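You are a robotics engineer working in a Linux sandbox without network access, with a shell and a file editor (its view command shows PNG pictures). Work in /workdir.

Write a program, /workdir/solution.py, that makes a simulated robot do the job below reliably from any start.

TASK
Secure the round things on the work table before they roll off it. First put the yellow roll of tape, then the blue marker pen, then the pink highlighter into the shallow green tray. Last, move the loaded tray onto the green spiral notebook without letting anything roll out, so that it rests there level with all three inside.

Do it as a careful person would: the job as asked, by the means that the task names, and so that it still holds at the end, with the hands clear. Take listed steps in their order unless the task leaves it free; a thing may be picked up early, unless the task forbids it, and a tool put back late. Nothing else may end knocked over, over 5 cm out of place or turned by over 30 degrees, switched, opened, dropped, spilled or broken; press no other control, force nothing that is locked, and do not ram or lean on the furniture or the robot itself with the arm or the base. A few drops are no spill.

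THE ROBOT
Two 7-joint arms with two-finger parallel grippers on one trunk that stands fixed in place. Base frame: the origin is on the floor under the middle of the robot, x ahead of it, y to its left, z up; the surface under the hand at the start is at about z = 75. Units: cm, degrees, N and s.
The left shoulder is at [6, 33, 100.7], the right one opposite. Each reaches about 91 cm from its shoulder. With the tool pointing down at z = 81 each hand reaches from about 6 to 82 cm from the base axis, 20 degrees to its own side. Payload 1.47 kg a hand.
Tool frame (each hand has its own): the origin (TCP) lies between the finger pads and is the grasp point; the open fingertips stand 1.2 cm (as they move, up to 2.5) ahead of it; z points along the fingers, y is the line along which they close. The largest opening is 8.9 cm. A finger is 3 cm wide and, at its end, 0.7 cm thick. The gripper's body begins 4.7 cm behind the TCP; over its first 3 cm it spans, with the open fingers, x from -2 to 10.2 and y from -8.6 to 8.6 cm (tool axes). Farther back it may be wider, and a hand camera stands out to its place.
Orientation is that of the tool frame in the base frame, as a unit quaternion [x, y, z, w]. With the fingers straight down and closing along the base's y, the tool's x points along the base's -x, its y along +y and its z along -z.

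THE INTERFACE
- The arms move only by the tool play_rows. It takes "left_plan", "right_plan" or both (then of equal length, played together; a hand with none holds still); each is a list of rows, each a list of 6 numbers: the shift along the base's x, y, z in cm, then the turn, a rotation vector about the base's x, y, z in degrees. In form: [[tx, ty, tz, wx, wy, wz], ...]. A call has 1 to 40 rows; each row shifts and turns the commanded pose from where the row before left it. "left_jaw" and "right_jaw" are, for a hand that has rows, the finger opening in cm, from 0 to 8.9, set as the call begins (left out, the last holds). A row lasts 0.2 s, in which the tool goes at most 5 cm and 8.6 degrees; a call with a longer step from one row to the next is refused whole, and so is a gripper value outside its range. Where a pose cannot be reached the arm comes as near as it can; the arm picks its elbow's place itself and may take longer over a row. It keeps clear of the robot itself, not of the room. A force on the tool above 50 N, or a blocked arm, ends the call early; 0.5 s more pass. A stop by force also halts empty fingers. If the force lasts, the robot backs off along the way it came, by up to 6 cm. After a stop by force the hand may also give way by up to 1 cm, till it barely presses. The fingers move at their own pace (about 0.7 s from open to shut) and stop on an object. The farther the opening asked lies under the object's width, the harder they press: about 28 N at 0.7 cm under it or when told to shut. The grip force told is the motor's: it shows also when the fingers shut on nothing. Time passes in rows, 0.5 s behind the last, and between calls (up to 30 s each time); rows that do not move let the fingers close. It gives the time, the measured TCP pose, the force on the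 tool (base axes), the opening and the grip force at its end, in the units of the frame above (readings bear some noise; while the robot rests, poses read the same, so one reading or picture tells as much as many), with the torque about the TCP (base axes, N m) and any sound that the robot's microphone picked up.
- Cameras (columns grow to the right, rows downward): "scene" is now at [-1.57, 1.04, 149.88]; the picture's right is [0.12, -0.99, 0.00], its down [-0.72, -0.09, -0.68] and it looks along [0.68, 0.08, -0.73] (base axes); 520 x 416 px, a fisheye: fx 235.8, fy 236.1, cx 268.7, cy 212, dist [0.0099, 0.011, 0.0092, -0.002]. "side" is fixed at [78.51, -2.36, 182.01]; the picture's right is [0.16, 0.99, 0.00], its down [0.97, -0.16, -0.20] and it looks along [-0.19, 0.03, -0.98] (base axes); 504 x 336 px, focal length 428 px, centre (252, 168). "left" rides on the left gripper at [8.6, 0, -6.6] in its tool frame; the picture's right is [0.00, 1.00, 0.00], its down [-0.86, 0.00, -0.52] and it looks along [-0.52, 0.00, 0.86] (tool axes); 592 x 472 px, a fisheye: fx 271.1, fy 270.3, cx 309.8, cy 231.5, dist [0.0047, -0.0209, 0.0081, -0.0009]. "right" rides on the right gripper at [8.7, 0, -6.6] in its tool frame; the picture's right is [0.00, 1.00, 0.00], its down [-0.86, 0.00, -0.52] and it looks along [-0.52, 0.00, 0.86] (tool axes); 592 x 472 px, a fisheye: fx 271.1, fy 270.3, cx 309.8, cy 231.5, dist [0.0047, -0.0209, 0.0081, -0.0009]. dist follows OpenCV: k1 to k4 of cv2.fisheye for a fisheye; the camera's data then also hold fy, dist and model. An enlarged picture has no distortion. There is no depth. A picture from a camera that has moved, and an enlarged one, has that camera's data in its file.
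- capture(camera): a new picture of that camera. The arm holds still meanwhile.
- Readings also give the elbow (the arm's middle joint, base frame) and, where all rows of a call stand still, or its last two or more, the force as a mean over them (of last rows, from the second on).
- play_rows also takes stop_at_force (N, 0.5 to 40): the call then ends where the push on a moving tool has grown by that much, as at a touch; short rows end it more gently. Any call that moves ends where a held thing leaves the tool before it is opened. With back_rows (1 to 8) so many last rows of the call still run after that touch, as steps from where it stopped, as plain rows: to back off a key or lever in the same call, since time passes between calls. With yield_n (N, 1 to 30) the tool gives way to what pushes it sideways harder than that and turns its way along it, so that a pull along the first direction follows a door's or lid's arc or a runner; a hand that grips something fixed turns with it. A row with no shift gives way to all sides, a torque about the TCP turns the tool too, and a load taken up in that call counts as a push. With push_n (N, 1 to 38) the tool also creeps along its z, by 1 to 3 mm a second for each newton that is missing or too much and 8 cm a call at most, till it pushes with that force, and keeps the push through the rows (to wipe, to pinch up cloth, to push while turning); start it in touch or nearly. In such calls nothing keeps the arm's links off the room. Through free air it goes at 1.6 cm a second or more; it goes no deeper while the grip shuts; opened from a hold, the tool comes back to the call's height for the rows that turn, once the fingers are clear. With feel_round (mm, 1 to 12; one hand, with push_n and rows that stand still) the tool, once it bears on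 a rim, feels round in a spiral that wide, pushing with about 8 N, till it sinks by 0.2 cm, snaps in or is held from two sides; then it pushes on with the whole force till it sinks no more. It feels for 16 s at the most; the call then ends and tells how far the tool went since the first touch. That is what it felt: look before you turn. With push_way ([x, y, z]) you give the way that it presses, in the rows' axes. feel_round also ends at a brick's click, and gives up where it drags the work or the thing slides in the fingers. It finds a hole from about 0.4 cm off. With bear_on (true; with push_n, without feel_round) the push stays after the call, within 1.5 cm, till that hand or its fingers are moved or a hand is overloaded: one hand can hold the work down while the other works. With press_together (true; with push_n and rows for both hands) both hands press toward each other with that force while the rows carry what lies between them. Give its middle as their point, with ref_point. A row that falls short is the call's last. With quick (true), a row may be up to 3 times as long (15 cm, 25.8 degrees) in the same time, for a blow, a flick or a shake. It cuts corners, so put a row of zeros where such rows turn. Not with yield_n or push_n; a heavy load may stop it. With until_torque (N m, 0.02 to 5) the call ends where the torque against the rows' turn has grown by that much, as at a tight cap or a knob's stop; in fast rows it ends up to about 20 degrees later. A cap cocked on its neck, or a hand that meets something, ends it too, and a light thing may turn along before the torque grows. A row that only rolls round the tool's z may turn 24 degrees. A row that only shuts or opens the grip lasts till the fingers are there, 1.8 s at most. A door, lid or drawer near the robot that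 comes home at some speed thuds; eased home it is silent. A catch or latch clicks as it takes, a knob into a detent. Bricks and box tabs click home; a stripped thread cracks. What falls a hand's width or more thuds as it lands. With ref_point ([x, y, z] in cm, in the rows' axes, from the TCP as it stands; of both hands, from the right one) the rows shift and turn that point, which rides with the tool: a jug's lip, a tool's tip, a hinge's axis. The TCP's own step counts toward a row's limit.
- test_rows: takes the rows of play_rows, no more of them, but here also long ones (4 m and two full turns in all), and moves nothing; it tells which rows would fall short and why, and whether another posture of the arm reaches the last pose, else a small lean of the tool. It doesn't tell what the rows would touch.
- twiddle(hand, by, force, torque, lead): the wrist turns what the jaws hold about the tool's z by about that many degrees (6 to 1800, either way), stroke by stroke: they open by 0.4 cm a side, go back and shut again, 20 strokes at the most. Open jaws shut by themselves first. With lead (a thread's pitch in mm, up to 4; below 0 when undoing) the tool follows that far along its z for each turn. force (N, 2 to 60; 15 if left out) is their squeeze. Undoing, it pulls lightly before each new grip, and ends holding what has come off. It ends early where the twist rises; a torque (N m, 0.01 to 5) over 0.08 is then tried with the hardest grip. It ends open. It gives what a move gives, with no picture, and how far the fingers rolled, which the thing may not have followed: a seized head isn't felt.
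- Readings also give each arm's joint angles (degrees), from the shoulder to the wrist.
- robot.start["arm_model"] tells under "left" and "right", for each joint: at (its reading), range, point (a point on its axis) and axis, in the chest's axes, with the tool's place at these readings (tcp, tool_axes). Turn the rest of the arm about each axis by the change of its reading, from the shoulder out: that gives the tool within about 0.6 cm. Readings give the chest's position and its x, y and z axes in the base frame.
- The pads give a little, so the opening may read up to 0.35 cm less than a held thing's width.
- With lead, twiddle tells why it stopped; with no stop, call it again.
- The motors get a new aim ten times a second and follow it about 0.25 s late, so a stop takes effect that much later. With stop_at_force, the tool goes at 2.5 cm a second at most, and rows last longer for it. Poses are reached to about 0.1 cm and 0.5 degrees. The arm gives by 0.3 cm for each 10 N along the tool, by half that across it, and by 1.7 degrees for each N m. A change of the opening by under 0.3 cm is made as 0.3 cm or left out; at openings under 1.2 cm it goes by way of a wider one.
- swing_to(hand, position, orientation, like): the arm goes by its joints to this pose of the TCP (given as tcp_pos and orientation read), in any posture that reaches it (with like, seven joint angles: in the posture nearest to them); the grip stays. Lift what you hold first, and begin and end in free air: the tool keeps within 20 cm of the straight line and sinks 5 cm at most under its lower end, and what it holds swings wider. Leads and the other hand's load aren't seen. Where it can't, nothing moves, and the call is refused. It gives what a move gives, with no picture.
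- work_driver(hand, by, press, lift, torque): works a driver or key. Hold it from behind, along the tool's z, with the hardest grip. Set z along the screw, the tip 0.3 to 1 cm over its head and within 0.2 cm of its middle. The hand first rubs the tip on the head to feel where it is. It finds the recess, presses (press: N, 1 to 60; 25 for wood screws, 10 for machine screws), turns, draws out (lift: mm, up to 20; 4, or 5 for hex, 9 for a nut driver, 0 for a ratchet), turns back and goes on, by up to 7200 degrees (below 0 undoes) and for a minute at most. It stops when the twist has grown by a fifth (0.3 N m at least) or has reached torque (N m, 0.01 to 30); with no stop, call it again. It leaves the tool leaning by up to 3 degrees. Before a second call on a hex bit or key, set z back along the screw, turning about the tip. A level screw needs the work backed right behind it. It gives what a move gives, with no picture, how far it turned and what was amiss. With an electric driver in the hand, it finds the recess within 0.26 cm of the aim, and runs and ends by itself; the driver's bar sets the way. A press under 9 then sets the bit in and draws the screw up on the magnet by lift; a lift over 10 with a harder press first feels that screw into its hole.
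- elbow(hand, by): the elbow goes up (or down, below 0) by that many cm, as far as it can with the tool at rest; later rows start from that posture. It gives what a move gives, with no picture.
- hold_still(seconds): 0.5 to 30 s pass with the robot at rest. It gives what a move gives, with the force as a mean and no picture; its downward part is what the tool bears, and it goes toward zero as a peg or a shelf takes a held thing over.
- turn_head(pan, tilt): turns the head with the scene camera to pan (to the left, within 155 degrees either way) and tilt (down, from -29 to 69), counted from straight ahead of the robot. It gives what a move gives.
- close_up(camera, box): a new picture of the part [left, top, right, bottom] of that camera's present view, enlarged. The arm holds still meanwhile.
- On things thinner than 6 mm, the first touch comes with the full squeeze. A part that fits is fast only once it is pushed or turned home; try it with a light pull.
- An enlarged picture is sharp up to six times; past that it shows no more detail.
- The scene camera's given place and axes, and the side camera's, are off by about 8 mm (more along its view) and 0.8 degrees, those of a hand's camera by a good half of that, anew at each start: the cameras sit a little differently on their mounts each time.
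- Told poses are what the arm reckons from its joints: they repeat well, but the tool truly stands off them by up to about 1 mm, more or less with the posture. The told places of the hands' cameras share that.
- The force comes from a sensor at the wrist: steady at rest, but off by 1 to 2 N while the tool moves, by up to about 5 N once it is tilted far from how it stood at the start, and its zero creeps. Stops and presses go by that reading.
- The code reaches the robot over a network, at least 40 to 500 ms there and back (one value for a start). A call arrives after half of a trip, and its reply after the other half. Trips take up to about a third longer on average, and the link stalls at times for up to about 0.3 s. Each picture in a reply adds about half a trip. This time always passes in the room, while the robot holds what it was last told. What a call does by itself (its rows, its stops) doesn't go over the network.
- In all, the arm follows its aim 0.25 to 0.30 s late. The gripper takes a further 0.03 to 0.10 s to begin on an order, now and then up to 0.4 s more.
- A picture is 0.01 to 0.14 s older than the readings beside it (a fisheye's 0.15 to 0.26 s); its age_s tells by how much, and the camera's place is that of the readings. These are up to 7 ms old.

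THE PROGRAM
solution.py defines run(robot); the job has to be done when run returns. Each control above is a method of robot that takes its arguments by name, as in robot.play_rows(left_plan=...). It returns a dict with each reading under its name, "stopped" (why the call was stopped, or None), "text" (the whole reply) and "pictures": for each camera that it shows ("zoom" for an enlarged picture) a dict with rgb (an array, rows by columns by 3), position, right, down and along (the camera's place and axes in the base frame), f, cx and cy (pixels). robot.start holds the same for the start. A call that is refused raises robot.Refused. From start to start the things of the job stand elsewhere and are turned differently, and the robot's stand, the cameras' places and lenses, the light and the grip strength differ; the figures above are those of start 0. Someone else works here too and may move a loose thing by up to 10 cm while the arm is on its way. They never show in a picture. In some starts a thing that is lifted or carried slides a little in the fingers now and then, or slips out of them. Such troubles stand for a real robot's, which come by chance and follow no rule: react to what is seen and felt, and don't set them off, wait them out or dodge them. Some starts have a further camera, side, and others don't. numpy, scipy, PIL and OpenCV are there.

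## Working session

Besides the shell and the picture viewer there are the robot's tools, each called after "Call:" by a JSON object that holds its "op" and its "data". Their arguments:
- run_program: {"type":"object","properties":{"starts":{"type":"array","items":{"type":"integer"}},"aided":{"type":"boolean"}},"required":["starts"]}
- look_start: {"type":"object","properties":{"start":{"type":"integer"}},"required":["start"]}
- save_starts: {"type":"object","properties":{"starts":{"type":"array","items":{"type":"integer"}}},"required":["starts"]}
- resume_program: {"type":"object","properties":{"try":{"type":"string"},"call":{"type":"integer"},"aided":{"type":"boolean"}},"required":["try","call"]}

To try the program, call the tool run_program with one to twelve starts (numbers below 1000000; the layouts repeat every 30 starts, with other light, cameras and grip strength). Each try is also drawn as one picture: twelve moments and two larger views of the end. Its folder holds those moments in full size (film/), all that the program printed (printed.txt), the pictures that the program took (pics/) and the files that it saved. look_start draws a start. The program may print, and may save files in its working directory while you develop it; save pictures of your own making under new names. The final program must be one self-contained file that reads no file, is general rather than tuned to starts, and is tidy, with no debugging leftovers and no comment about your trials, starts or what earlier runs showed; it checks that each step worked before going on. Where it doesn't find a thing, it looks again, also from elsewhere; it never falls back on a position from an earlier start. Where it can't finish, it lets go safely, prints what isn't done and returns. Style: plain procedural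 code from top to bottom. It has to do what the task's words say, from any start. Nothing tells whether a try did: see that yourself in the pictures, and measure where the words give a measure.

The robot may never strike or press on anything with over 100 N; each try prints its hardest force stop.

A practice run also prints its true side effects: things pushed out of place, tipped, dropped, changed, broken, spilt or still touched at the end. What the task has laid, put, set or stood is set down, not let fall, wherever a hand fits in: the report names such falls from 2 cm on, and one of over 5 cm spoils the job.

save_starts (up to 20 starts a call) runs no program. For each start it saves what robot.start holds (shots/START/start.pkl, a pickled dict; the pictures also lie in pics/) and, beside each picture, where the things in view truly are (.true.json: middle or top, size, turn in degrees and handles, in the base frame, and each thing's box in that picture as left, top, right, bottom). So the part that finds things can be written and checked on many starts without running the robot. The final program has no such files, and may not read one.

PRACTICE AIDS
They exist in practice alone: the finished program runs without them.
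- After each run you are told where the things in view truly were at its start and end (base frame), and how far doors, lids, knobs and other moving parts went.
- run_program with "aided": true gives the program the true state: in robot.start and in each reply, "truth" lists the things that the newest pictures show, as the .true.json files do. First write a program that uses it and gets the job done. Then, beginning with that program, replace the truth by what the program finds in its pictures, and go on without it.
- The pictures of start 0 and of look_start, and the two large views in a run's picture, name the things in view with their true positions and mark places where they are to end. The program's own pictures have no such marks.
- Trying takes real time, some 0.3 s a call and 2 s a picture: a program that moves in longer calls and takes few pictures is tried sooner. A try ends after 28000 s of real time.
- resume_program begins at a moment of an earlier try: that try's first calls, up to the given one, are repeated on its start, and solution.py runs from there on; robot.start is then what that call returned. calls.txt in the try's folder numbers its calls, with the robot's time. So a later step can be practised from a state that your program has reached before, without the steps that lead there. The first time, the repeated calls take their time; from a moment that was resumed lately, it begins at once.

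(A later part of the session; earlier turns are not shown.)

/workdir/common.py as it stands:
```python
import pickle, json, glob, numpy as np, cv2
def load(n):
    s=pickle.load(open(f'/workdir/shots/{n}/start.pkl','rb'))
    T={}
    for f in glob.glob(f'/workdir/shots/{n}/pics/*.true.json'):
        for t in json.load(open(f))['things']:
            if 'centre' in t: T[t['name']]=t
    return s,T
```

View /workdir/v/m0.jpg

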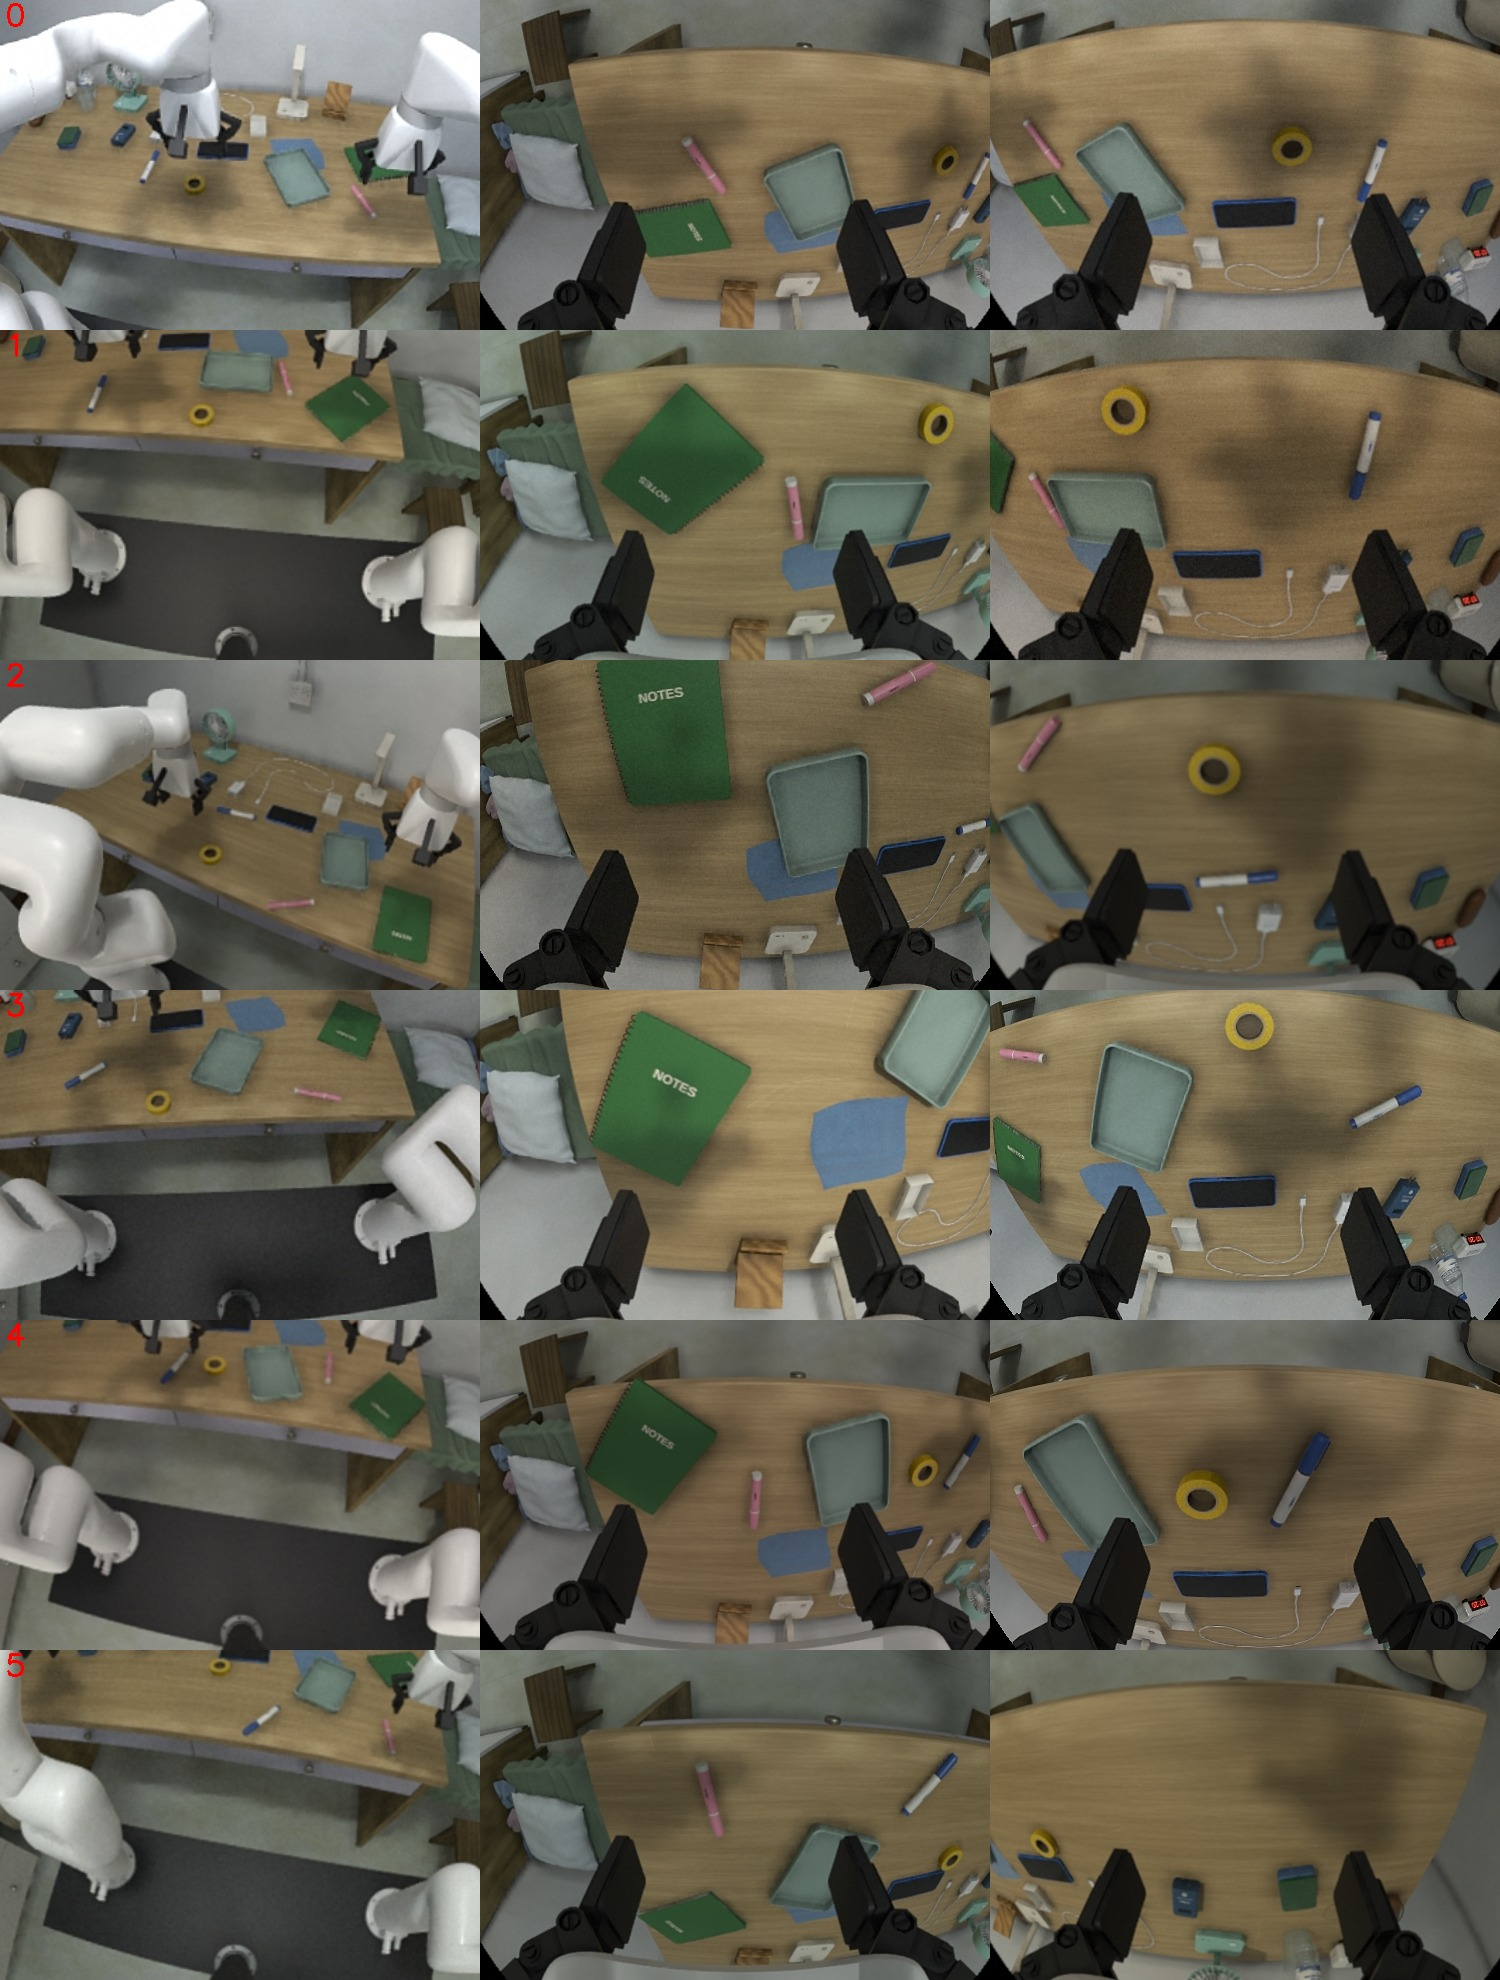

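```bash
cd /workdir; cat >> common.py <<'E'
def project(p,P):
    P=np.asarray(P,float)-np.asarray(p['position'])
    x=P@np.asarray(p['right']);y=P@np.asarray(p['down']);z=P@np.asarray(p['along'])
    if p.get('model')=='fisheye':
        r=np.hypot(x,y)+1e-9;th=np.arctan2(r,z);k=p['dist'];t2=th*th
        d=th*(1+t2*(k[0]+t2*(k[1]+t2*(k[2]+t2*k[3]))))
        return np.stack([p['cx']+p['f']*d*x/r,p['cy']+p['fy']*d*y/r],-1)
    return np.stack([p['cx']+p['f']*x/z,p['cy']+p['f']*y/z],-1)
def top(p,z=75,x0=28,x1=110,y0=-62,y1=70,res=4):
    X,Y=np.meshgrid(np.arange(x1,x0,-1/res),np.arange(y1,y0,-1/res),indexing='ij')
    uv=project(p,np.stack([X,Y,np.full_like(X,z)],-1)).astype(np.float32)
    return cv2.remap(p['rgb'],uv[...,0],uv[...,1],cv2.INTER_LINEAR)
E
python3 -c "
from common import *
for k in range(2):
    ims=[]
    for n in range(k*15,k*15+15):
        s,T=load(n)
        im=top(s['pictures']['side'])[:,:,::-1].copy(); cv2.putText(im,str(n),(5,25),0,1,(0,0,255),2); ims.append(im)
    cv2.imwrite(f'v/m{k}.jpg',np.vstack([np.hstack(ims[i:i+3]) for i in range(0,15,3)]),[1,92])
"
```

```text
(no output)
```

View /workdir/v/m0.jpg

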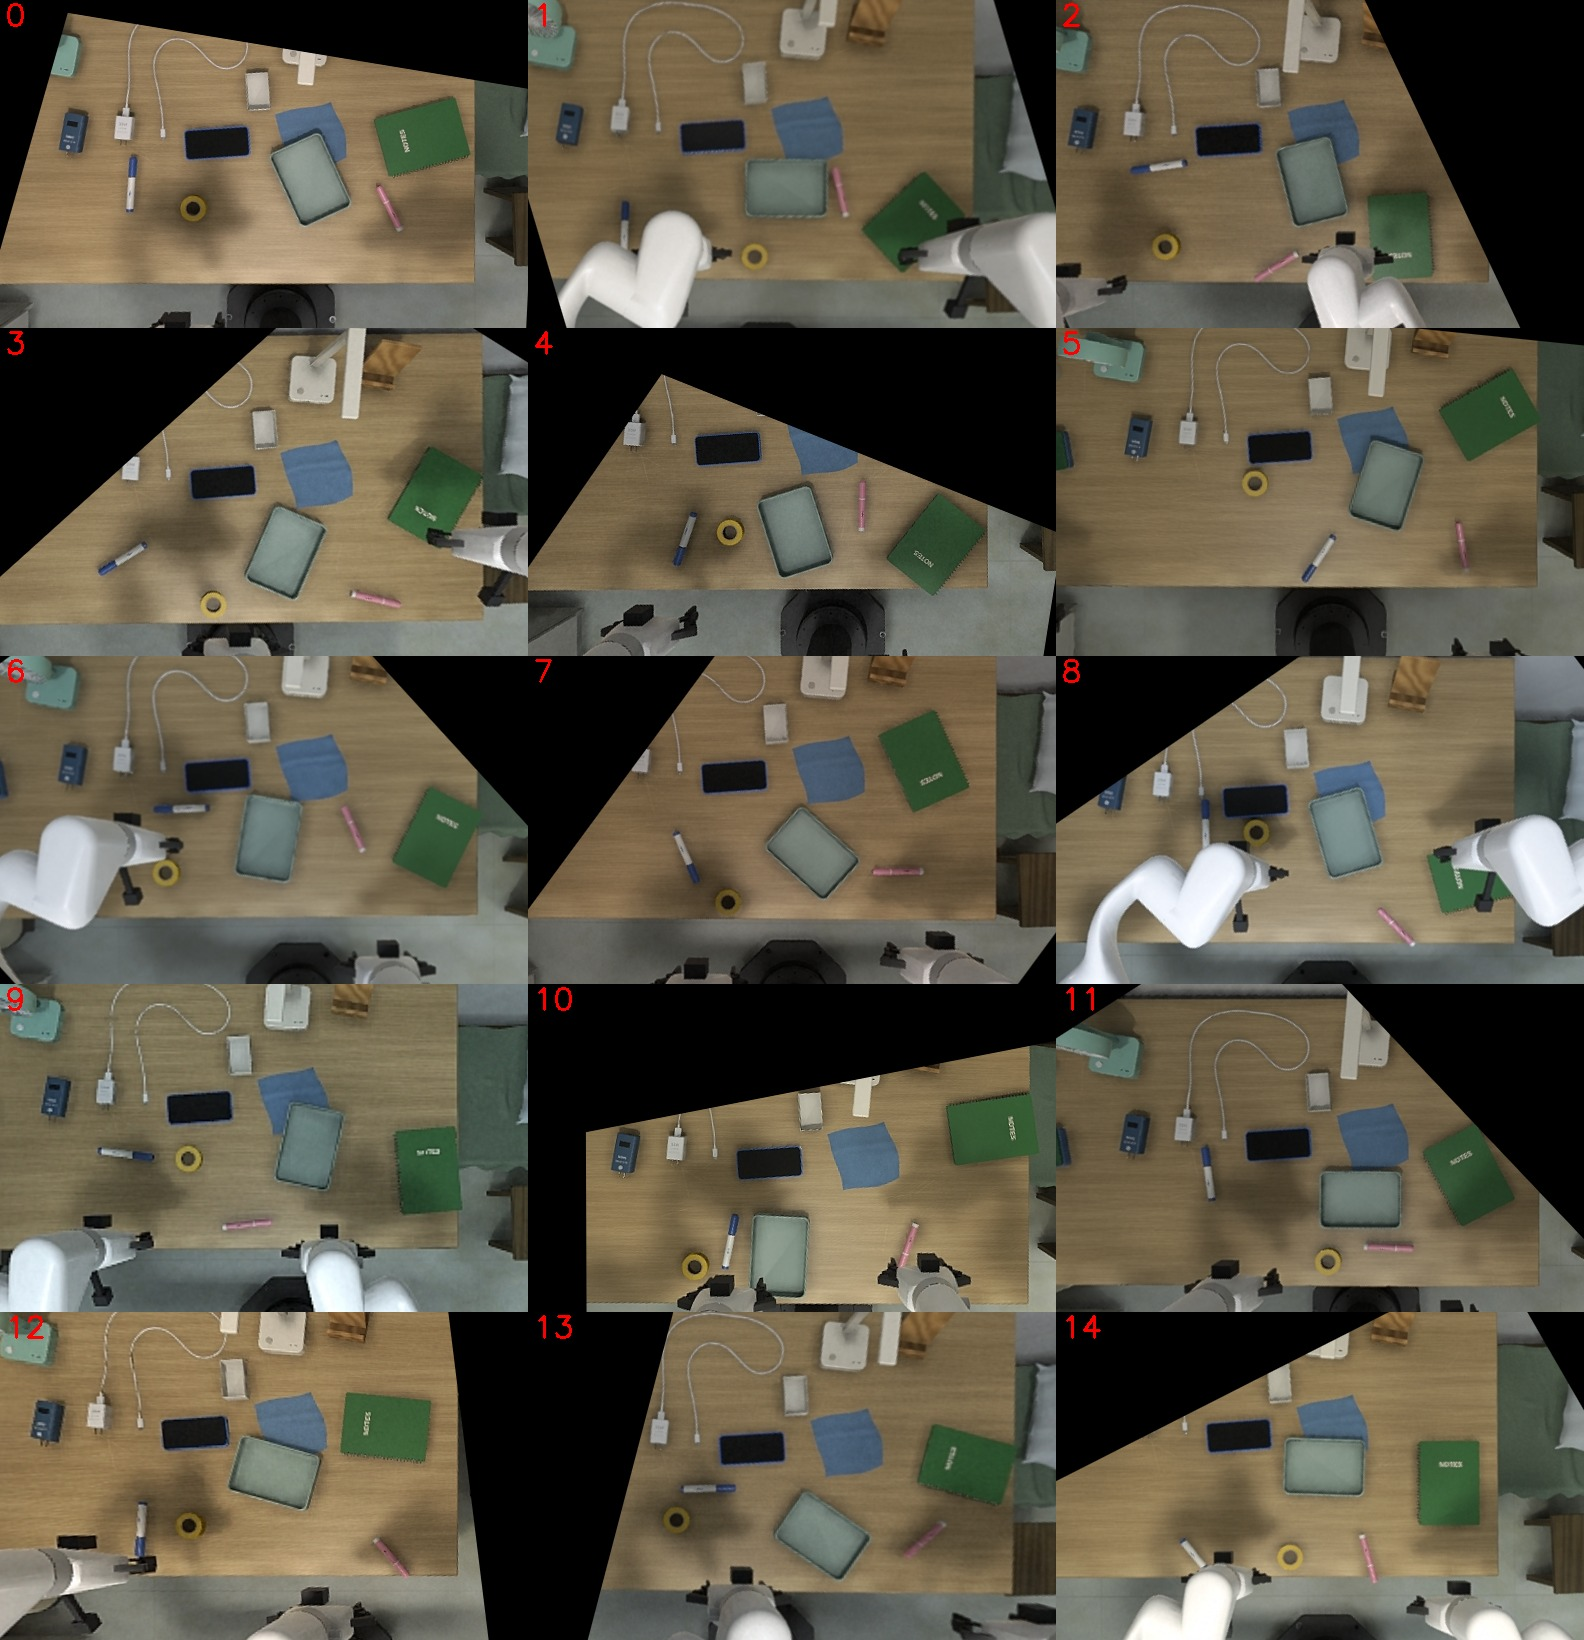

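View /workdir/v/m1.jpg

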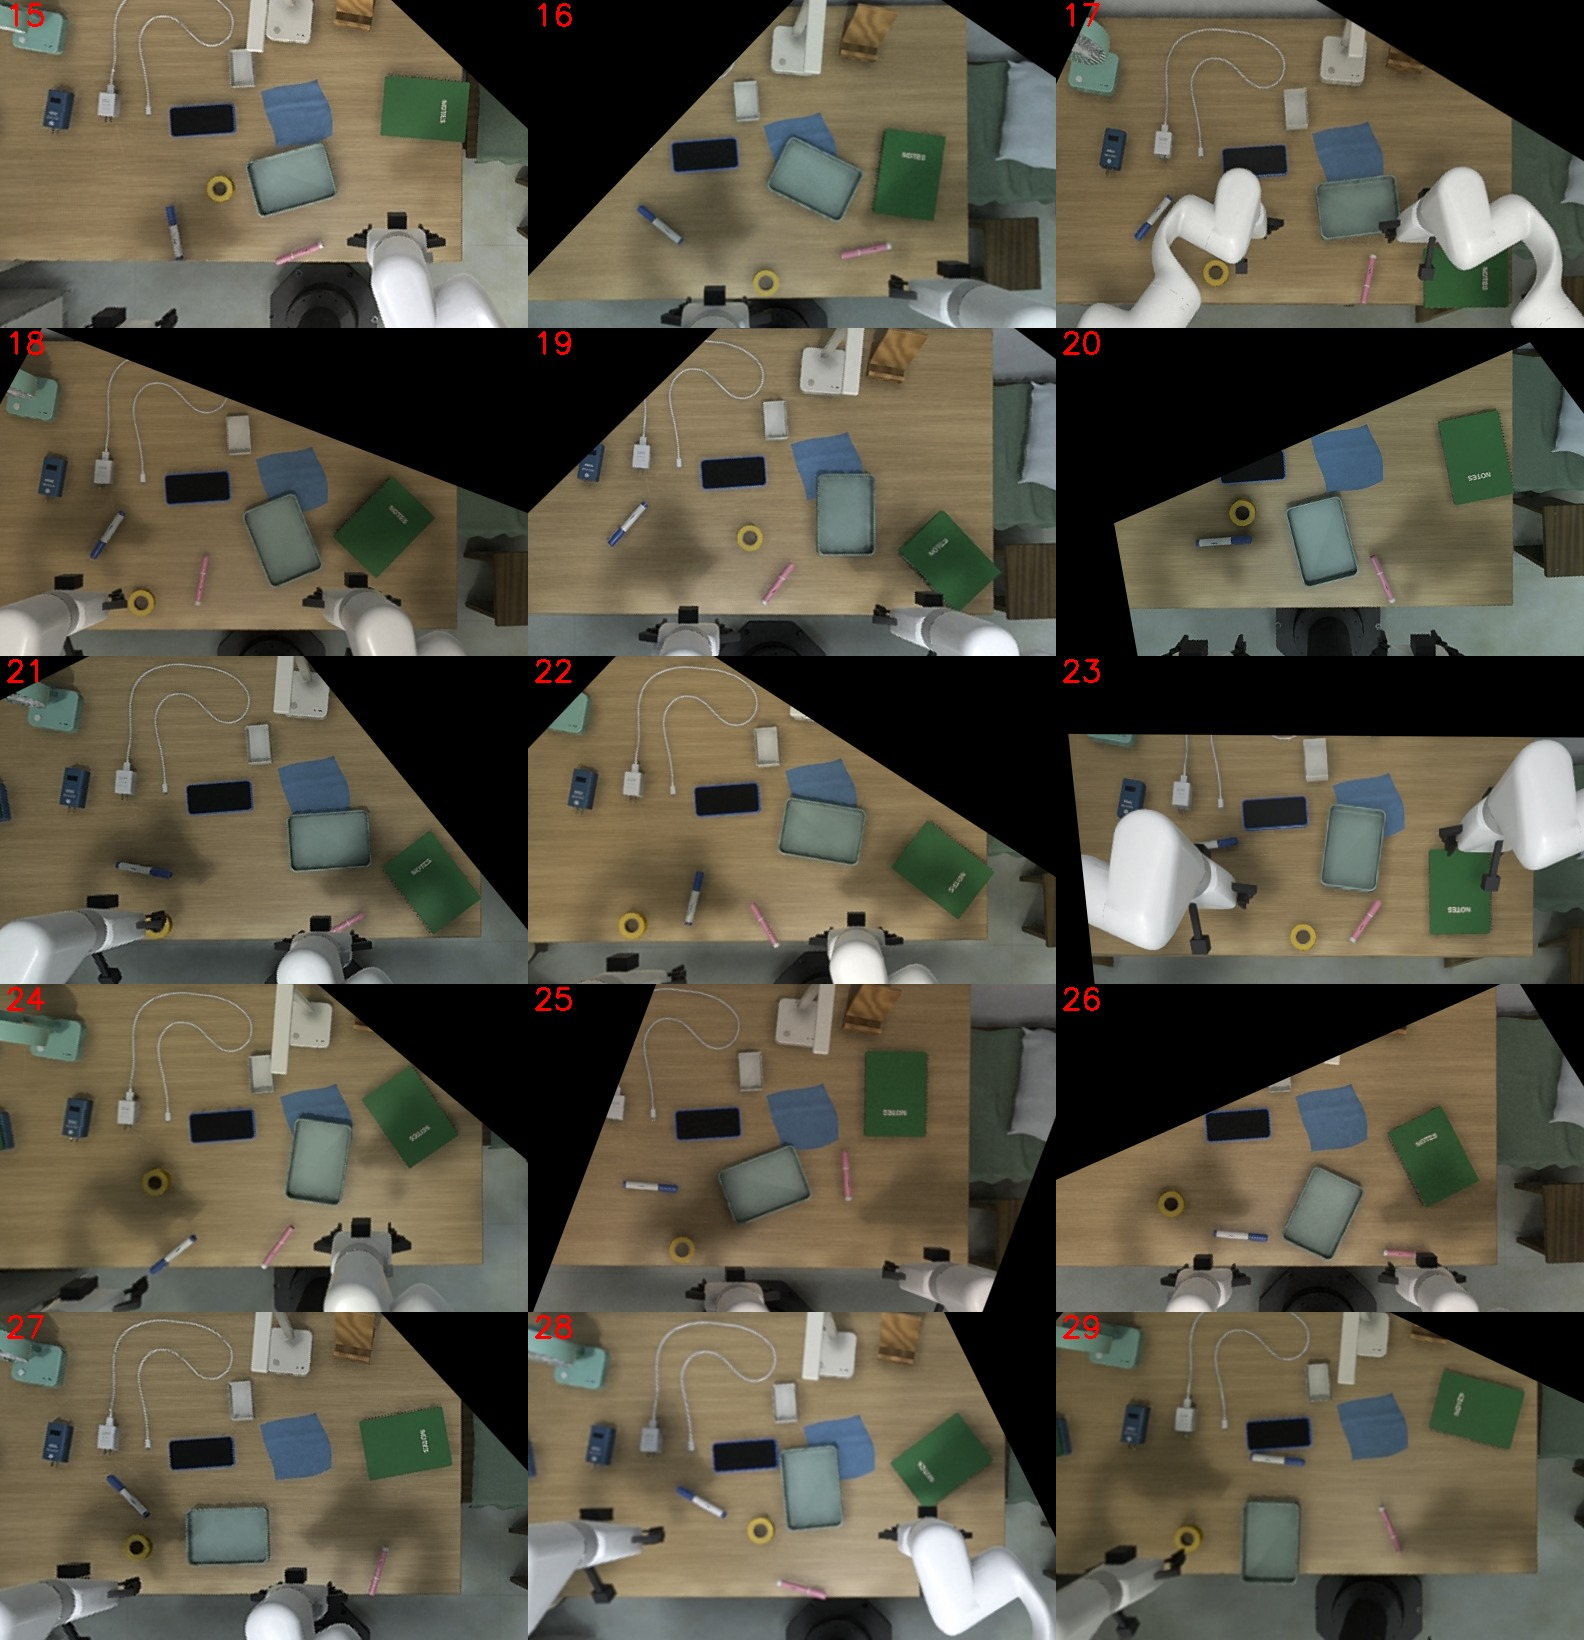

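```bash
cd /workdir; cat > base_exp.py <<'E'
import numpy as np, cv2, pickle
from scipy.spatial.transform import Rotation as Rot
S={}
def keep(r):
    S.update({k:v for k,v in r.items() if k!='pictures'}); return r
def pose(h): return np.array(S[h+'_tcp_pos'],float), Rot.from_quat(S[h+'_orientation'])
def down(yaw=0,tilt=0,roll=0):
    return Rot.from_euler('z',yaw,degrees=True)*Rot.from_quat([0,1,0,0])*Rot.from_euler('y',tilt,degrees=True)*Rot.from_euler('x',roll,degrees=True)
def move(robot,h,p,R=None,jaw=None,step=4,turn=7,**kw):
    p0,R0=pose(h)
    d=np.array(p,float)-p0; w=(R*R0.inv()).as_rotvec(degrees=True) if R is not None else np.zeros(3)
    n=int(max(1,np.ceil(np.linalg.norm(d)/step),np.ceil(np.linalg.norm(w)/turn)))
    rows=[list(map(float,np.r_[d,w]/n))]*n
    while rows:
        a={h+'_plan':rows[:40]}; rows=rows[40:]
        if jaw is not None: a[h+'_jaw']=jaw
        r=keep(robot.play_rows(**a,**kw))
    return r
def jaw(robot,h,w,n=5):
    return keep(robot.play_rows(**{h+'_plan':[[0]*6]*n,h+'_jaw':w}))
def show(h,tag=''):
    print(tag,S['time_s'],S[h+'_tcp_pos'],S[h+'_orientation'],'F',S[h+'_force'],'T',S[h+'_ft_torque'],'w',S[h+'_gripper_width'],S[h+'_finger_force'],S[h+'_joint angles'],S['stopped'])
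def truth(r): 
    return {t['name']:t for t in r['truth'] if 'centre' in t}
E
cat base_exp.py > solution.py; cat >> solution.py <<'E'
def run(robot):
    keep(robot.start); print(type(robot.start['truth']), robot.start['truth'])
    h='right'
    r=move(robot,h,[48,-20,82],down()); print(r['text'], list(r.get('pictures',{})), r.keys())
    for w in [8.9,7.2,6,4.5,3,1.8,0]:
        jaw(robot,h,w)
        move(robot,h,[48,-20,78.5],down())
        r=move(robot,h,[48,-20,75.5],down(),step=0.15,stop_at_force=3); show(h,f'touch {w}')
        if w==8.9: print(r['text'])
        move(robot,h,[48,-20,80],down())
        if w in (8.9,4.5,0): robot.capture(camera='right')
    r=robot.test_rows(right_plan=[[20,0,0,0,0,0],[20,0,0,0,0,0],[-20,0,0,0,0,-170],[0,0,0,0,0,-170]]); print(r)
    r=robot.test_rows(right_plan=[[10,0,0,0,0,90],[0,0,0,0,0,90],[0,0,0,0,0,90],[0,0,0,0,0,90]]); print(r['text'])
    r=robot.test_rows(right_plan=[[10,0,0,0,0,0]]); print(r['text'])
    # tray: yaw -155 -> long axis 25 deg
    c=np.array([66.0,-8.2]); a=np.radians(25); v=np.array([-np.sin(a),np.cos(a)])
    g=c-v*6.85
    move(robot,h,[48,-20,92],down(),jaw=3)
    move(robot,h,[*g,92],down(25)); r=robot.capture(camera='right'); print(r['text'], r.keys())
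    move(robot,h,[*g,82],down(25)); robot.capture(camera='right')
    r=robot.close_up(camera='right',box=[210,200,410,360]); print({k:v for k,v in r['pictures']['zoom'].items() if k!='rgb'}, r['pictures']['zoom']['rgb'].shape)
    r=move(robot,h,[*g,76],down(25),step=0.2,stop_at_force=3); show(h,'floor')
    p,_=pose(h); move(robot,h,p+[0,0,0.45]); 
    jaw(robot,h,0); show(h,'grip')
    keep(robot.hold_still(seconds=1)); show(h,'grip')
    p,_=pose(h); move(robot,h,p+[0,0,4],step=0.7); keep(robot.hold_still(seconds=1)); show(h,'lifted')
    r=robot.capture(camera='right'); print(truth(r).get('small tray'))
    keep(robot.hold_still(seconds=10)); show(h,'later')
    r=robot.close_up(camera='scene',box=[270,180,370,260]); print(truth(r).get('small tray'))
    r=move(robot,h,p-[0,0,1],step=0.2,stop_at_force=4); show(h,'set')
    jaw(robot,h,3); move(robot,h,p+[0,0,12])
E
```

```text
(no output)
```

Call:
{"op": "run_program", "data": {"starts": [0], "aided": true}}

```text
start 0: the program ran to its end; ended at 84 s after 53 calls; force stops 0; side effects: none; picture: runs/003_start0/film.png
truly, at the start (base frame, cm): insulating tape middle [58.9, 20.7, 75.9], turned -136.0 degrees; small tray top [66.0, -8.2, 75.5], turned -155.0 degrees; marker pen middle [64.7, 36.1, 75.9], turned -4.0 degrees; highlighter middle [58.9, -28.0, 75.8], turned 27.0 degrees; small tray middle [66.0, -8.2, 76.3], turned -155.0 degrees; notebook middle [76.3, -36.3, 75.6], turned 15.0 degrees; blue phone middle [75.0, 15.0, 75.4], turned 4.0 degrees
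truly, at the end (base frame, cm): insulating tape middle [58.9, 20.7, 75.9], turned -136.0 degrees; small tray top [66.1, -8.2, 75.5], turned -155.0 degrees; marker pen middle [64.7, 36.1, 75.9], turned -4.0 degrees; highlighter middle [58.9, -28.0, 75.8], turned 27.0 degrees; small tray middle [66.1, -8.2, 76.3], turned -155.0 degrees; notebook middle [76.3, -36.3, 75.6], turned 15.0 degrees; screen cloth middle [76.7, -8.8, 75.1], its own corners [[82.2, 0.7, 75.1], [68.6, -3.2, 75.0], [71.5, -17.4, 75.1], [85.4, -13.5, 75.1]], 100% lying open; lamp head middle [95.5, -6.6, 100.7], turned to -0.4 degrees (shut -20.0, open 50.0); gadget drawer middle [58.7, -10.5, 62.3], slid to 0.0 (shut 0.0, open 32.8); empty cable box middle [87.8, 4.8, 76.3], turned -176.0 degrees; lamp button middle [97.1, -4.0, 77.3], slid to -0.0 (shut 0.0, open 0.2); blue phone middle [75.0, 15.0, 75.4], turned 4.0 degrees; cordless reading lamp middle [100.0, -7.0, 87.5], turned -95.0 degrees; wooden phone stand middle [102.5, -23.1, 80.9], turned -100.0 degrees
truly, parts that move: gadget drawer slides from 0 (shut) to 328 (open) mm: 0 at the start, 0 to 0 on the way, 0 at the end; blue phone power key slides from 0 (shut) to 1 (open) mm: -0 at the start, -0 to -0 on the way, -0 at the end; lamp head turns from -20 (shut) to 50 (open) degrees: -0.4 at the start, -0.4 to -0.4 on the way, -0.4 at the end; lamp button slides from 0 (shut) to 2 (open) mm: -0 at the start, -0 to -0 on the way, -0 at the end
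.7, 75.1], [68.6, -3.3, 75.0], [71.5, -17.4, 75.1], [85.4, -13.5, 75.1]], 'lies_open': 1.0}, {'name': 'blue phone power key', 'centre': [71.3, 13.1, 75.4], 'moves': 'slides', 'axis': [1.0, 0.07, 0.0], 'now': -0.0, 'shut_open': [0.0, 0.1]}, {'name': 'blue phone', 'centre': [75.0, 15.0, 75.4], 'size': [7.6, 0.9, 16.2], 'yaw': 4.0, 'tilt': 90, 'foot_top_z': [75.0, 75.9]}], 'pictures': {}}
right hand would fall short: row 1, 2, 3 (row 1: joint 7 at its end (1 is at the shoulder); short by 3.6 cm and 33.0 degrees; another posture of the arm reaches the last pose)
every row is in reach
taken dict_keys(['stopped', 'text', 'taken', 'truth', 'pictures'])
{'position': array([ 61.1 , -18.01,  88.71]), 'right': array([-0.4219,  0.9066, -0.0015]), 'down': array([0.7739, 0.361 , 0.5202]), 'along': array([ 0.4722,  0.2184, -0.854 ]), 'f': 702.5, 'cx': 295.3, 'cy': 148.2, 'age_s': 0.242} (592, 592, 3)
floor 56.9 [68.89, -14.33, 77.91] [-0.216, 0.976, 0.0, 0.002] F [0.3, 0.1, 0.5] T [-0.01, 0.03, 0.01] w 3.0 0.1 [161.0, -67.8, -118.6, 72.8, -58.8, 71.6, -162.0] stopped in row 23 (right hand): the force on the tool changed by as much as was asked; the commanded pose now lies on the row's line, as far along as the tool got
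grip 59.6 [68.88, -14.37, 78.32] [-0.216, 0.976, 0.0, 0.002] F [0.5, -0.1, -0.3] T [0.0, 0.04, 0.01] w 0.4 25.5 [160.9, -67.4, -118.4, 72.9, -58.7, 72.0, -162.0] None
grip 61.2 [68.88, -14.37, 78.32] [-0.216, 0.976, 0.0, 0.002] F [0.6, -0.1, -0.3] T [0.0, 0.04, 0.0] w 0.4 26.1 [160.9, -67.4, -118.4, 72.9, -58.7, 72.0, -162.0] None
lifted 64.5 [68.88, -14.35, 82.37] [-0.216, 0.976, 0.003, -0.001] F [0.6, -0.2, -1.2] T [-0.02, 0.05, 0.02] w 0.4 25.9 [160.5, -64.8, -115.8, 71.5, -56.6, 76.1, -163.1] None
{'name': 'small tray', 'centre': [66.0, -8.2, 80.4], 'size': [20.0, 14.0, 2.5], 'yaw': -155.0, 'tilt': 0, 'foot_top_z': [79.1, 81.7]}
later 75.2 [68.89, -14.35, 82.38] [-0.216, 0.976, 0.003, -0.001] F [0.6, -0.2, -1.1] T [-0.02, 0.05, 0.01] w 0.4 26.0 [160.5, -64.8, -115.8, 71.5, -56.6, 76.1, -163.1] None
{'name': 'small tray', 'centre': [66.0, -8.2, 80.4], 'size': [20.0, 14.0, 2.5], 'yaw': -155.0, 'tilt': 0, 'foot_top_z': [79.1, 81.7]}
set 80.7 [68.95, -14.36, 78.29] [-0.216, 0.976, 0.003, -0.001] F [0.3, -0.2, 0.2] T [-0.02, 0.03, 0.01] w 0.4 26.0 [160.8, -68.2, -117.5, 72.2, -59.2, 72.8, -162.2] stopped in row 24 (right hand): the force on the tool changed by as much as was asked; the commanded pose now lies on the row's line, as far along as the tool got
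```

```bash
cd /workdir/runs/003_start0; ls . pics film; cut -c1-900 printed.txt | head -60; head -20 calls.txt | cut -c1-200
```

```text
.:
calls.txt
film
film.png
pics
printed.txt
solution.py

film:
00_0s.png
01_9s.png
02_16s.png
03_28s.png
04_34s.png
05_39s.png
06_46s.png
07_51s.png
08_57s.png
09_75s.png
10_81s.png
11_84s.png

pics:
000_left.json
000_left.png
000_right.json
000_right.png
000_scene.json
000_scene.png
000_side.json
000_side.png
007_right.json
007_right.png
023_right.json
023_right.png
039_right.json
039_right.png
045_right.json
045_right.png
048_right.json
048_right.png
049_zoom.json
049_zoom.png
058_right.json
058_right.png
061_zoom.json
061_zoom.png
<class 'list'> [{'name': 'insulating tape', 'centre': [58.9, 20.7, 75.9], 'size': [6.2, 6.2, 1.9], 'yaw': -136.0, 'tilt': 0, 'foot_top_z': [75.0, 76.9]}, {'name': 'small tray', 'top': [66.0, -8.2, 75.5], 'size': [18.0, 12.0], 'yaw': -155.0}, {'name': 'marker pen', 'centre': [64.7, 36.1, 75.9], 'size': [13.5, 2.0, 1.8], 'yaw': -4.0, 'tilt': 0, 'foot_top_z': [75.0, 76.8]}, {'name': 'highlighter', 'centre': [58.9, -28.0, 75.8], 'size': [12.2, 1.7, 1.7], 'yaw': 27.0, 'tilt': 0, 'foot_top_z': [75.0, 76.7]}, {'name': 'small tray', 'centre': [66.0, -8.2, 76.3], 'size': [20.0, 14.0, 2.5], 'yaw': -155.0, 'tilt': 0, 'foot_top_z': [75.0, 77.6]}, {'name': 'notebook', 'centre': [76.3, -36.3, 75.6], 'size': [15.5, 21.0, 1.3], 'yaw': 15.0, 'tilt': 0, 'foot_top_z': [75.0, 76.3]}, {'name': 'blue phone', 'centre': [75.0, 15.0, 75.4], 'size': [7.6, 0.9, 16.2], 'yaw': 4.0, 'tilt': 90, 'foot_top_z': [75.0, 7
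time_s: 2.0
left_tcp_pos: [43.96, 14.48, 105.99]
left_orientation: [0.001, 1.0, 0.0, 0.0]
left_force: [0.9, -0.6, 0.0]
left_ft_torque: [0.09, 0.13, 0.0]
left_gripper_width: 8.88
left_finger_force: 0.0
left_joint angles: [42.9, -11.6, -15.2, 113.5, -3.1, 77.7, -151.4]
left_elbow: [6.3, 34.6, 130.4]
right_tcp_pos: [47.98, -19.99, 81.99]
right_orientation: [-0.001, 1.0, -0.001, -0.003]
right_force: [0.6, -0.1, -0.2]
right_ft_torque: [0.03, 0.08, 0.0]
right_gripper_width: 8.88
right_finger_force: 0.1
right_joint angles: [131.3, -20.3, -113.7, 132.8, -28.1, 42.6, -142.4]
right_elbow: [17.6, -38.98, 127.41]
right joints allow a turn about the tool's z of: [330.0, -50.0]
chest position: [0.03, -0.0, 100.69]
chest axes: [[1.0, 0.0001, -0.0001], [-0.0001, 1.0, 0.0], [0.0001, 0.0, 1.0]]
head pan, tilt: [6.9, 46.9] [] dict_keys(['stopped', 'text', 'time_s', 'left_tcp_pos', 'left_orientation', 'left_force', 'left_ft_torque', 'left_gripper_width', 'left_finger_force', 'left_joint angles', 'left_elbow', 'right_tcp_pos', 'right_orientation', 'right_force', 'right_ft_torque', 'right_gripper_width', 'right_finger_force', 'right_joint angles', 'right_elbow', "right joints allow a turn about the tool's z of", 'chest position', 'chest axes', 'head pan, tilt', 'truth', 'pictures'])
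touch 8.9 8.8 [48.0, -20.03, 76.25] [0.002, 1.0, 0.002, 0.0] F [0.2, -0.2, 0.2] T [0.01, 0.01, 0.01] w 8.88 0.1 [141.6, -28.4, -126.4, 133.0, -40.0, 36.2, -134.1] stopped in row 18 (right hand): the force on the tool changed by as much as was asked; the commanded pose now lies on the row's line, as far along as the tool got
time_s: 8.8
left_tcp_pos: [43.96, 14.46, 105.99]
left_orientation: [0.001, 1.0, 0.0, 0.0]
left_force: [0.0, -0.6, -0.3]
left_ft_torque: [0.09, 0.0, 0.0]
left_gripper_width: 8.88
left_finger_force: 0.1
left_joint angles: [42.9, -11.5, -15.2, 113.4, -3.0, 77.7, -151.4]
left_elbow: [6.3, 34.6, 130.4]
right_tcp_pos: [48.0, -20.03, 76.25]
right_orientation: [0.002, 1.0, 0.002, 0.0]
right_force: [0.2, -0.2, 0.2]
right_ft_torque: [0.01, 0.01, 0.01]
right_gripper_width: 8.88
right_finger_force: 0.1
right_joint angles: [141.6, -28.4, -126.4, 133.0, -40.0, 36.2, -134.1]
right_elbow: [21.7, -39.99, 125.01]
right joints allow a turn about the tool's z of: [330.0, -50.0]
chest position: [0.02, -0.0, 100.69]
chest axes: [[1.0, 0.0, 0.0], [0.0, 1.0, 0.0], [0.0, 0.0, 1.0]]
head pan, tilt: [6.9, 46.9]
stopped in row 18 (right hand): the force on the tool changed by as much as was asked; the commanded pose now lies on the row's line, as far along as the tool got
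touch 7.2 15.5 [48.08, -20.0, 76.8] [0.001, 1.0, 0.001, 0.0] F [0.5, 0.4, 0.3] T [-0.06, 0.1, 0.0] w 7.19 0.0 [140.4, -27.9, -124.9, 132.9, -39.4, 37.0, -134.5] stopped in row 13 (right hand): the force on the tool changed by as much as was asked; the commanded pose now lies on the row's line, as far along as the tool got
touch 6 21.9 [48.03, -20.01, 77.1] [-0.002, 1.0, -0.003, 0.0] F [0.0, -0.1, 0.5] T [0.0, 0.01, 0.01] w 6.01 0.0 [140.0, -27.6, -124.2, 132.8, -39.3, 37.7, -134.8] stopped in row 12 (right hand): the force on the tool changed by as much as was asked; the commanded pose now lies on the row's line, as far along as the tool got
touch 4.5 27.8 [48.01, -20.03, 77.35] [-0.003, 1.0, 0.001, 0.0] F [0.3, 0.0, 0.2] T [0.0, 0.05, 0.01] w 4.49 0.1 [138.1, -28.0, -122.4, 133.0, -39.7, 38.1, -134.7] stopped in row 10 (right hand): the force on the tool changed by as much as was asked; the commanded pose now lies on the row's line, as far along as the tool got
touch 3 33.9 [48.03, -20.06, 77.46] [-0.003, 1.0, 0.001, 0.0] F [0.2, 0.1, 0.5] T [-0.01, 0.02, 0.02] w 3.0 0.1 [137.0, -28.6, -121.3, 132.8, -40.5, 38.7, -134.2] stopped in row 10 (right hand): the force on the tool changed by as much as was asked; the commanded pose now lies on the row's line, as far along as the tool got
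touch 1.8 39.5 [48.01, -19.93, 77.49] [-0.002, 1.0, -0.003, 0.0] F [0.5, -0.1, 0.7] T [0.02, 0.06, 0.0] w 1.82 0.1 [136.9, -29.1, -120.7, 132.5, -41.7, 39.6, -133.0] stopped in row 8 (right hand): the force on the tool changed by as much as was asked; the commanded pose now lies on the row's line, as far along as the tool got
touch 0 45.5 [48.04, -20.0, 77.41] [-0.002, 1.0, 0.002, 0.0] F [0.2, -0.1, 0.6] T [-0.03, 0.06, 0.0] w 0.0 22.9 [135.9, -30.0, -119.9, 132.5, -42.5, 39.6, -132.8] stopped in row 10 (right hand): the force on the tool changed by as much as was asked; the commanded pose now lies on the row's line, as far along as the tool got
{'stopped': None, 'text': 'right hand would fall short: row 2, 3, 4 (row 2: joint 1 at its end (1 is at the shoulder); short by 11.3 cm and 0.0 degrees; another posture of the arm reaches the last pose)', 'right hand would fall short': 'row 2, 3, 4 (row 2: joint 1 at its end (1 is at the shoulder); short by 11.3 cm and 0.0 degrees; another posture of the arm reaches the last pose)', 'truth': [{'name': 'insulating tape', 'centre': [58.9, 20.7, 75.9], 'size': [6.2, 6.2, 1.9], 'yaw': -136.0, 'tilt': 0, 'foot_top_z': [75.0, 76.9]}, {'name': 'small tray', 'top': [66.0, -8.2, 75.5], 'size': [18.0, 12.0], 'yaw': -155.0}, {'name': 'marker pen', 'centre': [64.7, 36.1, 75.9], 'size': [13.5, 2.0, 1.8], 'yaw': -4.0, 'tilt': 0, 'foot_top_z': [75.0, 76.8]}, {'name': 'highlighter', 'centre': [58.9, -28.0, 75.8], 'size': [12.2, 1.7, 1.7], 'yaw': 27.0, 'tilt': 0, 'foot_top_z': [75.0, 76.7]}, {'name': 'sm
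right hand would fall short: row 1, 2, 3 (row 1: joint 7 at its end (1 is at the shoulder); short by 3.6 cm and 33.0 degrees; another posture of the arm reaches the last pose)
every row is in reach
taken dict_keys(['stopped', 'text', 'taken', 'truth', 'pictures'])
{'position': array([ 61.1 , -18.01,  88.71]), 'right': array([-0.4219,  0.9066, -0.0015]), 'down': array([0.7739, 0.361 , 0.5202]), 'along': array([ 0.4722,  0.2184, -0.854 ]), 'f': 702.5, 'cx': 295.3, 'cy': 148.2, 'age_s': 0.242} (592, 592, 3)
floor 56.9 [68.89, -14.33, 77.91] [-0.216, 0.976, 0.0, 0.002] F [0.3, 0.1, 0.5] T [-0.01, 0.03, 0.01] w 3.0 0.1 [161.0, -67.8, -118.6, 72.8, -58.8, 71.6, -162.0] stopped in row 23 (right hand): the force on the tool changed by as much as was asked; the commanded pose now lies on the row's line, as far along as the tool got
grip 59.6 [68.88, -14.37, 78.32] [-0.216, 0.976, 0.0, 0.002] F [0.5, -0.1, -0.3] T [0.0, 0.04, 0.01] w 0.4 25.5 [160.9, -67.4, -118.4, 72.9, -58.7, 72.0, -162.0] None
grip 61.2 [68.88, -14.37, 78.32] [-0.216, 0.976, 0.0, 0.002] F [0.6, -0.1, -0.3] T [0.0, 0.04, 0.0] w 0.4 26.1 [160.9, -67.4, -118.4, 72.9, -58.7, 72.0, -162.0] None
lifted 64.5 [68.88, -14.35, 82.37] [-0.216, 0.976, 0.003, -0.001] F [0.6, -0.2, -1.2] T [-0.02, 0.05, 0.02] w 0.4 25.9 [160.5, -64.8, -115.8, 71.5, -56.6, 76.1, -163.1] None
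1 2.0 s play_rows
2 3.6 s play_rows
3 4.5 s play_rows
4 8.8 s play_rows
5 9.6 s play_rows
6 9.6 s capture
7 11.5 s play_rows
8 12.2 s play_rows
9 15.5 s play_rows
10 16.4 s play_rows
11 18.2 s play_rows
12 19.0 s play_rows
13 21.9 s play_rows
14 22.7 s play_rows
15 24.5 s play_rows
16 25.2 s play_rows
17 27.8 s play_rows
18 28.6 s play_rows
19 28.7 s capture
20 30.5 s play_rows
```

View /workdir/runs/003_start0/film.png

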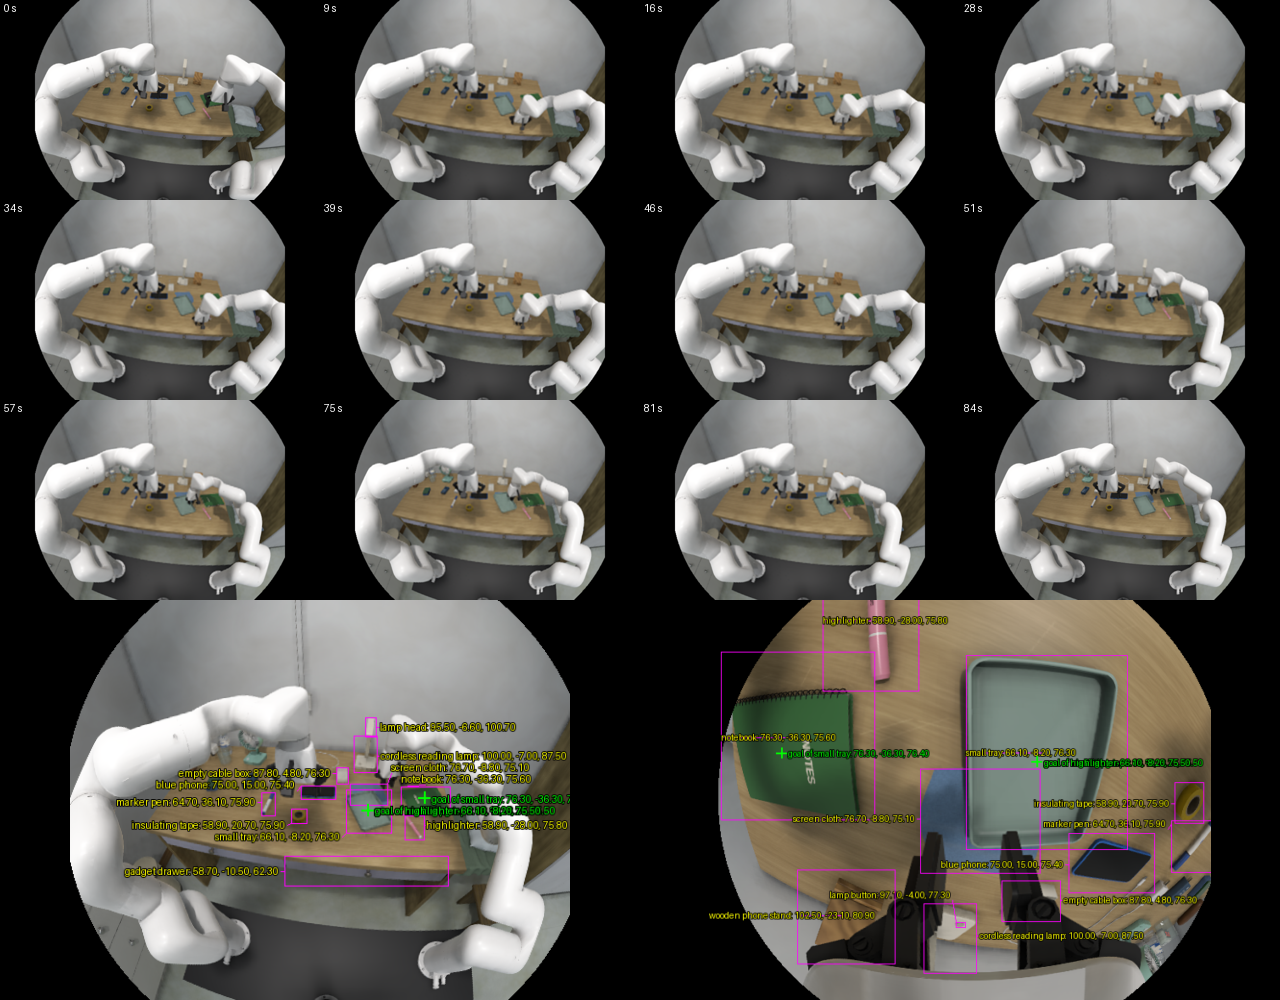

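```bash
cd /workdir/runs/003_start0/pics; python3 -c "
import cv2,numpy as np
n=['007_right','023_right','039_right','045_right','048_right','058_right','049_zoom','061_zoom']
ims=[cv2.resize(cv2.imread(k+'.png'),(592,472)) for k in n]+[np.zeros((472,592,3),np.uint8)]
cv2.imwrite('/workdir/v/a.jpg',np.vstack([np.hstack(ims[i:i+3]) for i in (0,3,6)]),[1,92])"; cat 061_zoom.json
```

```text
{"position": [-1.57, 1.04, 149.88], "right": [0.1202, -0.9928, 0.0], "down": [-0.7248, -0.0878, -0.6833], "along": [0.6784, 0.0821, -0.7301], "f": 1135.1, "cx": -6.2, "cy": 217.7, "age_s": 0.183}
```

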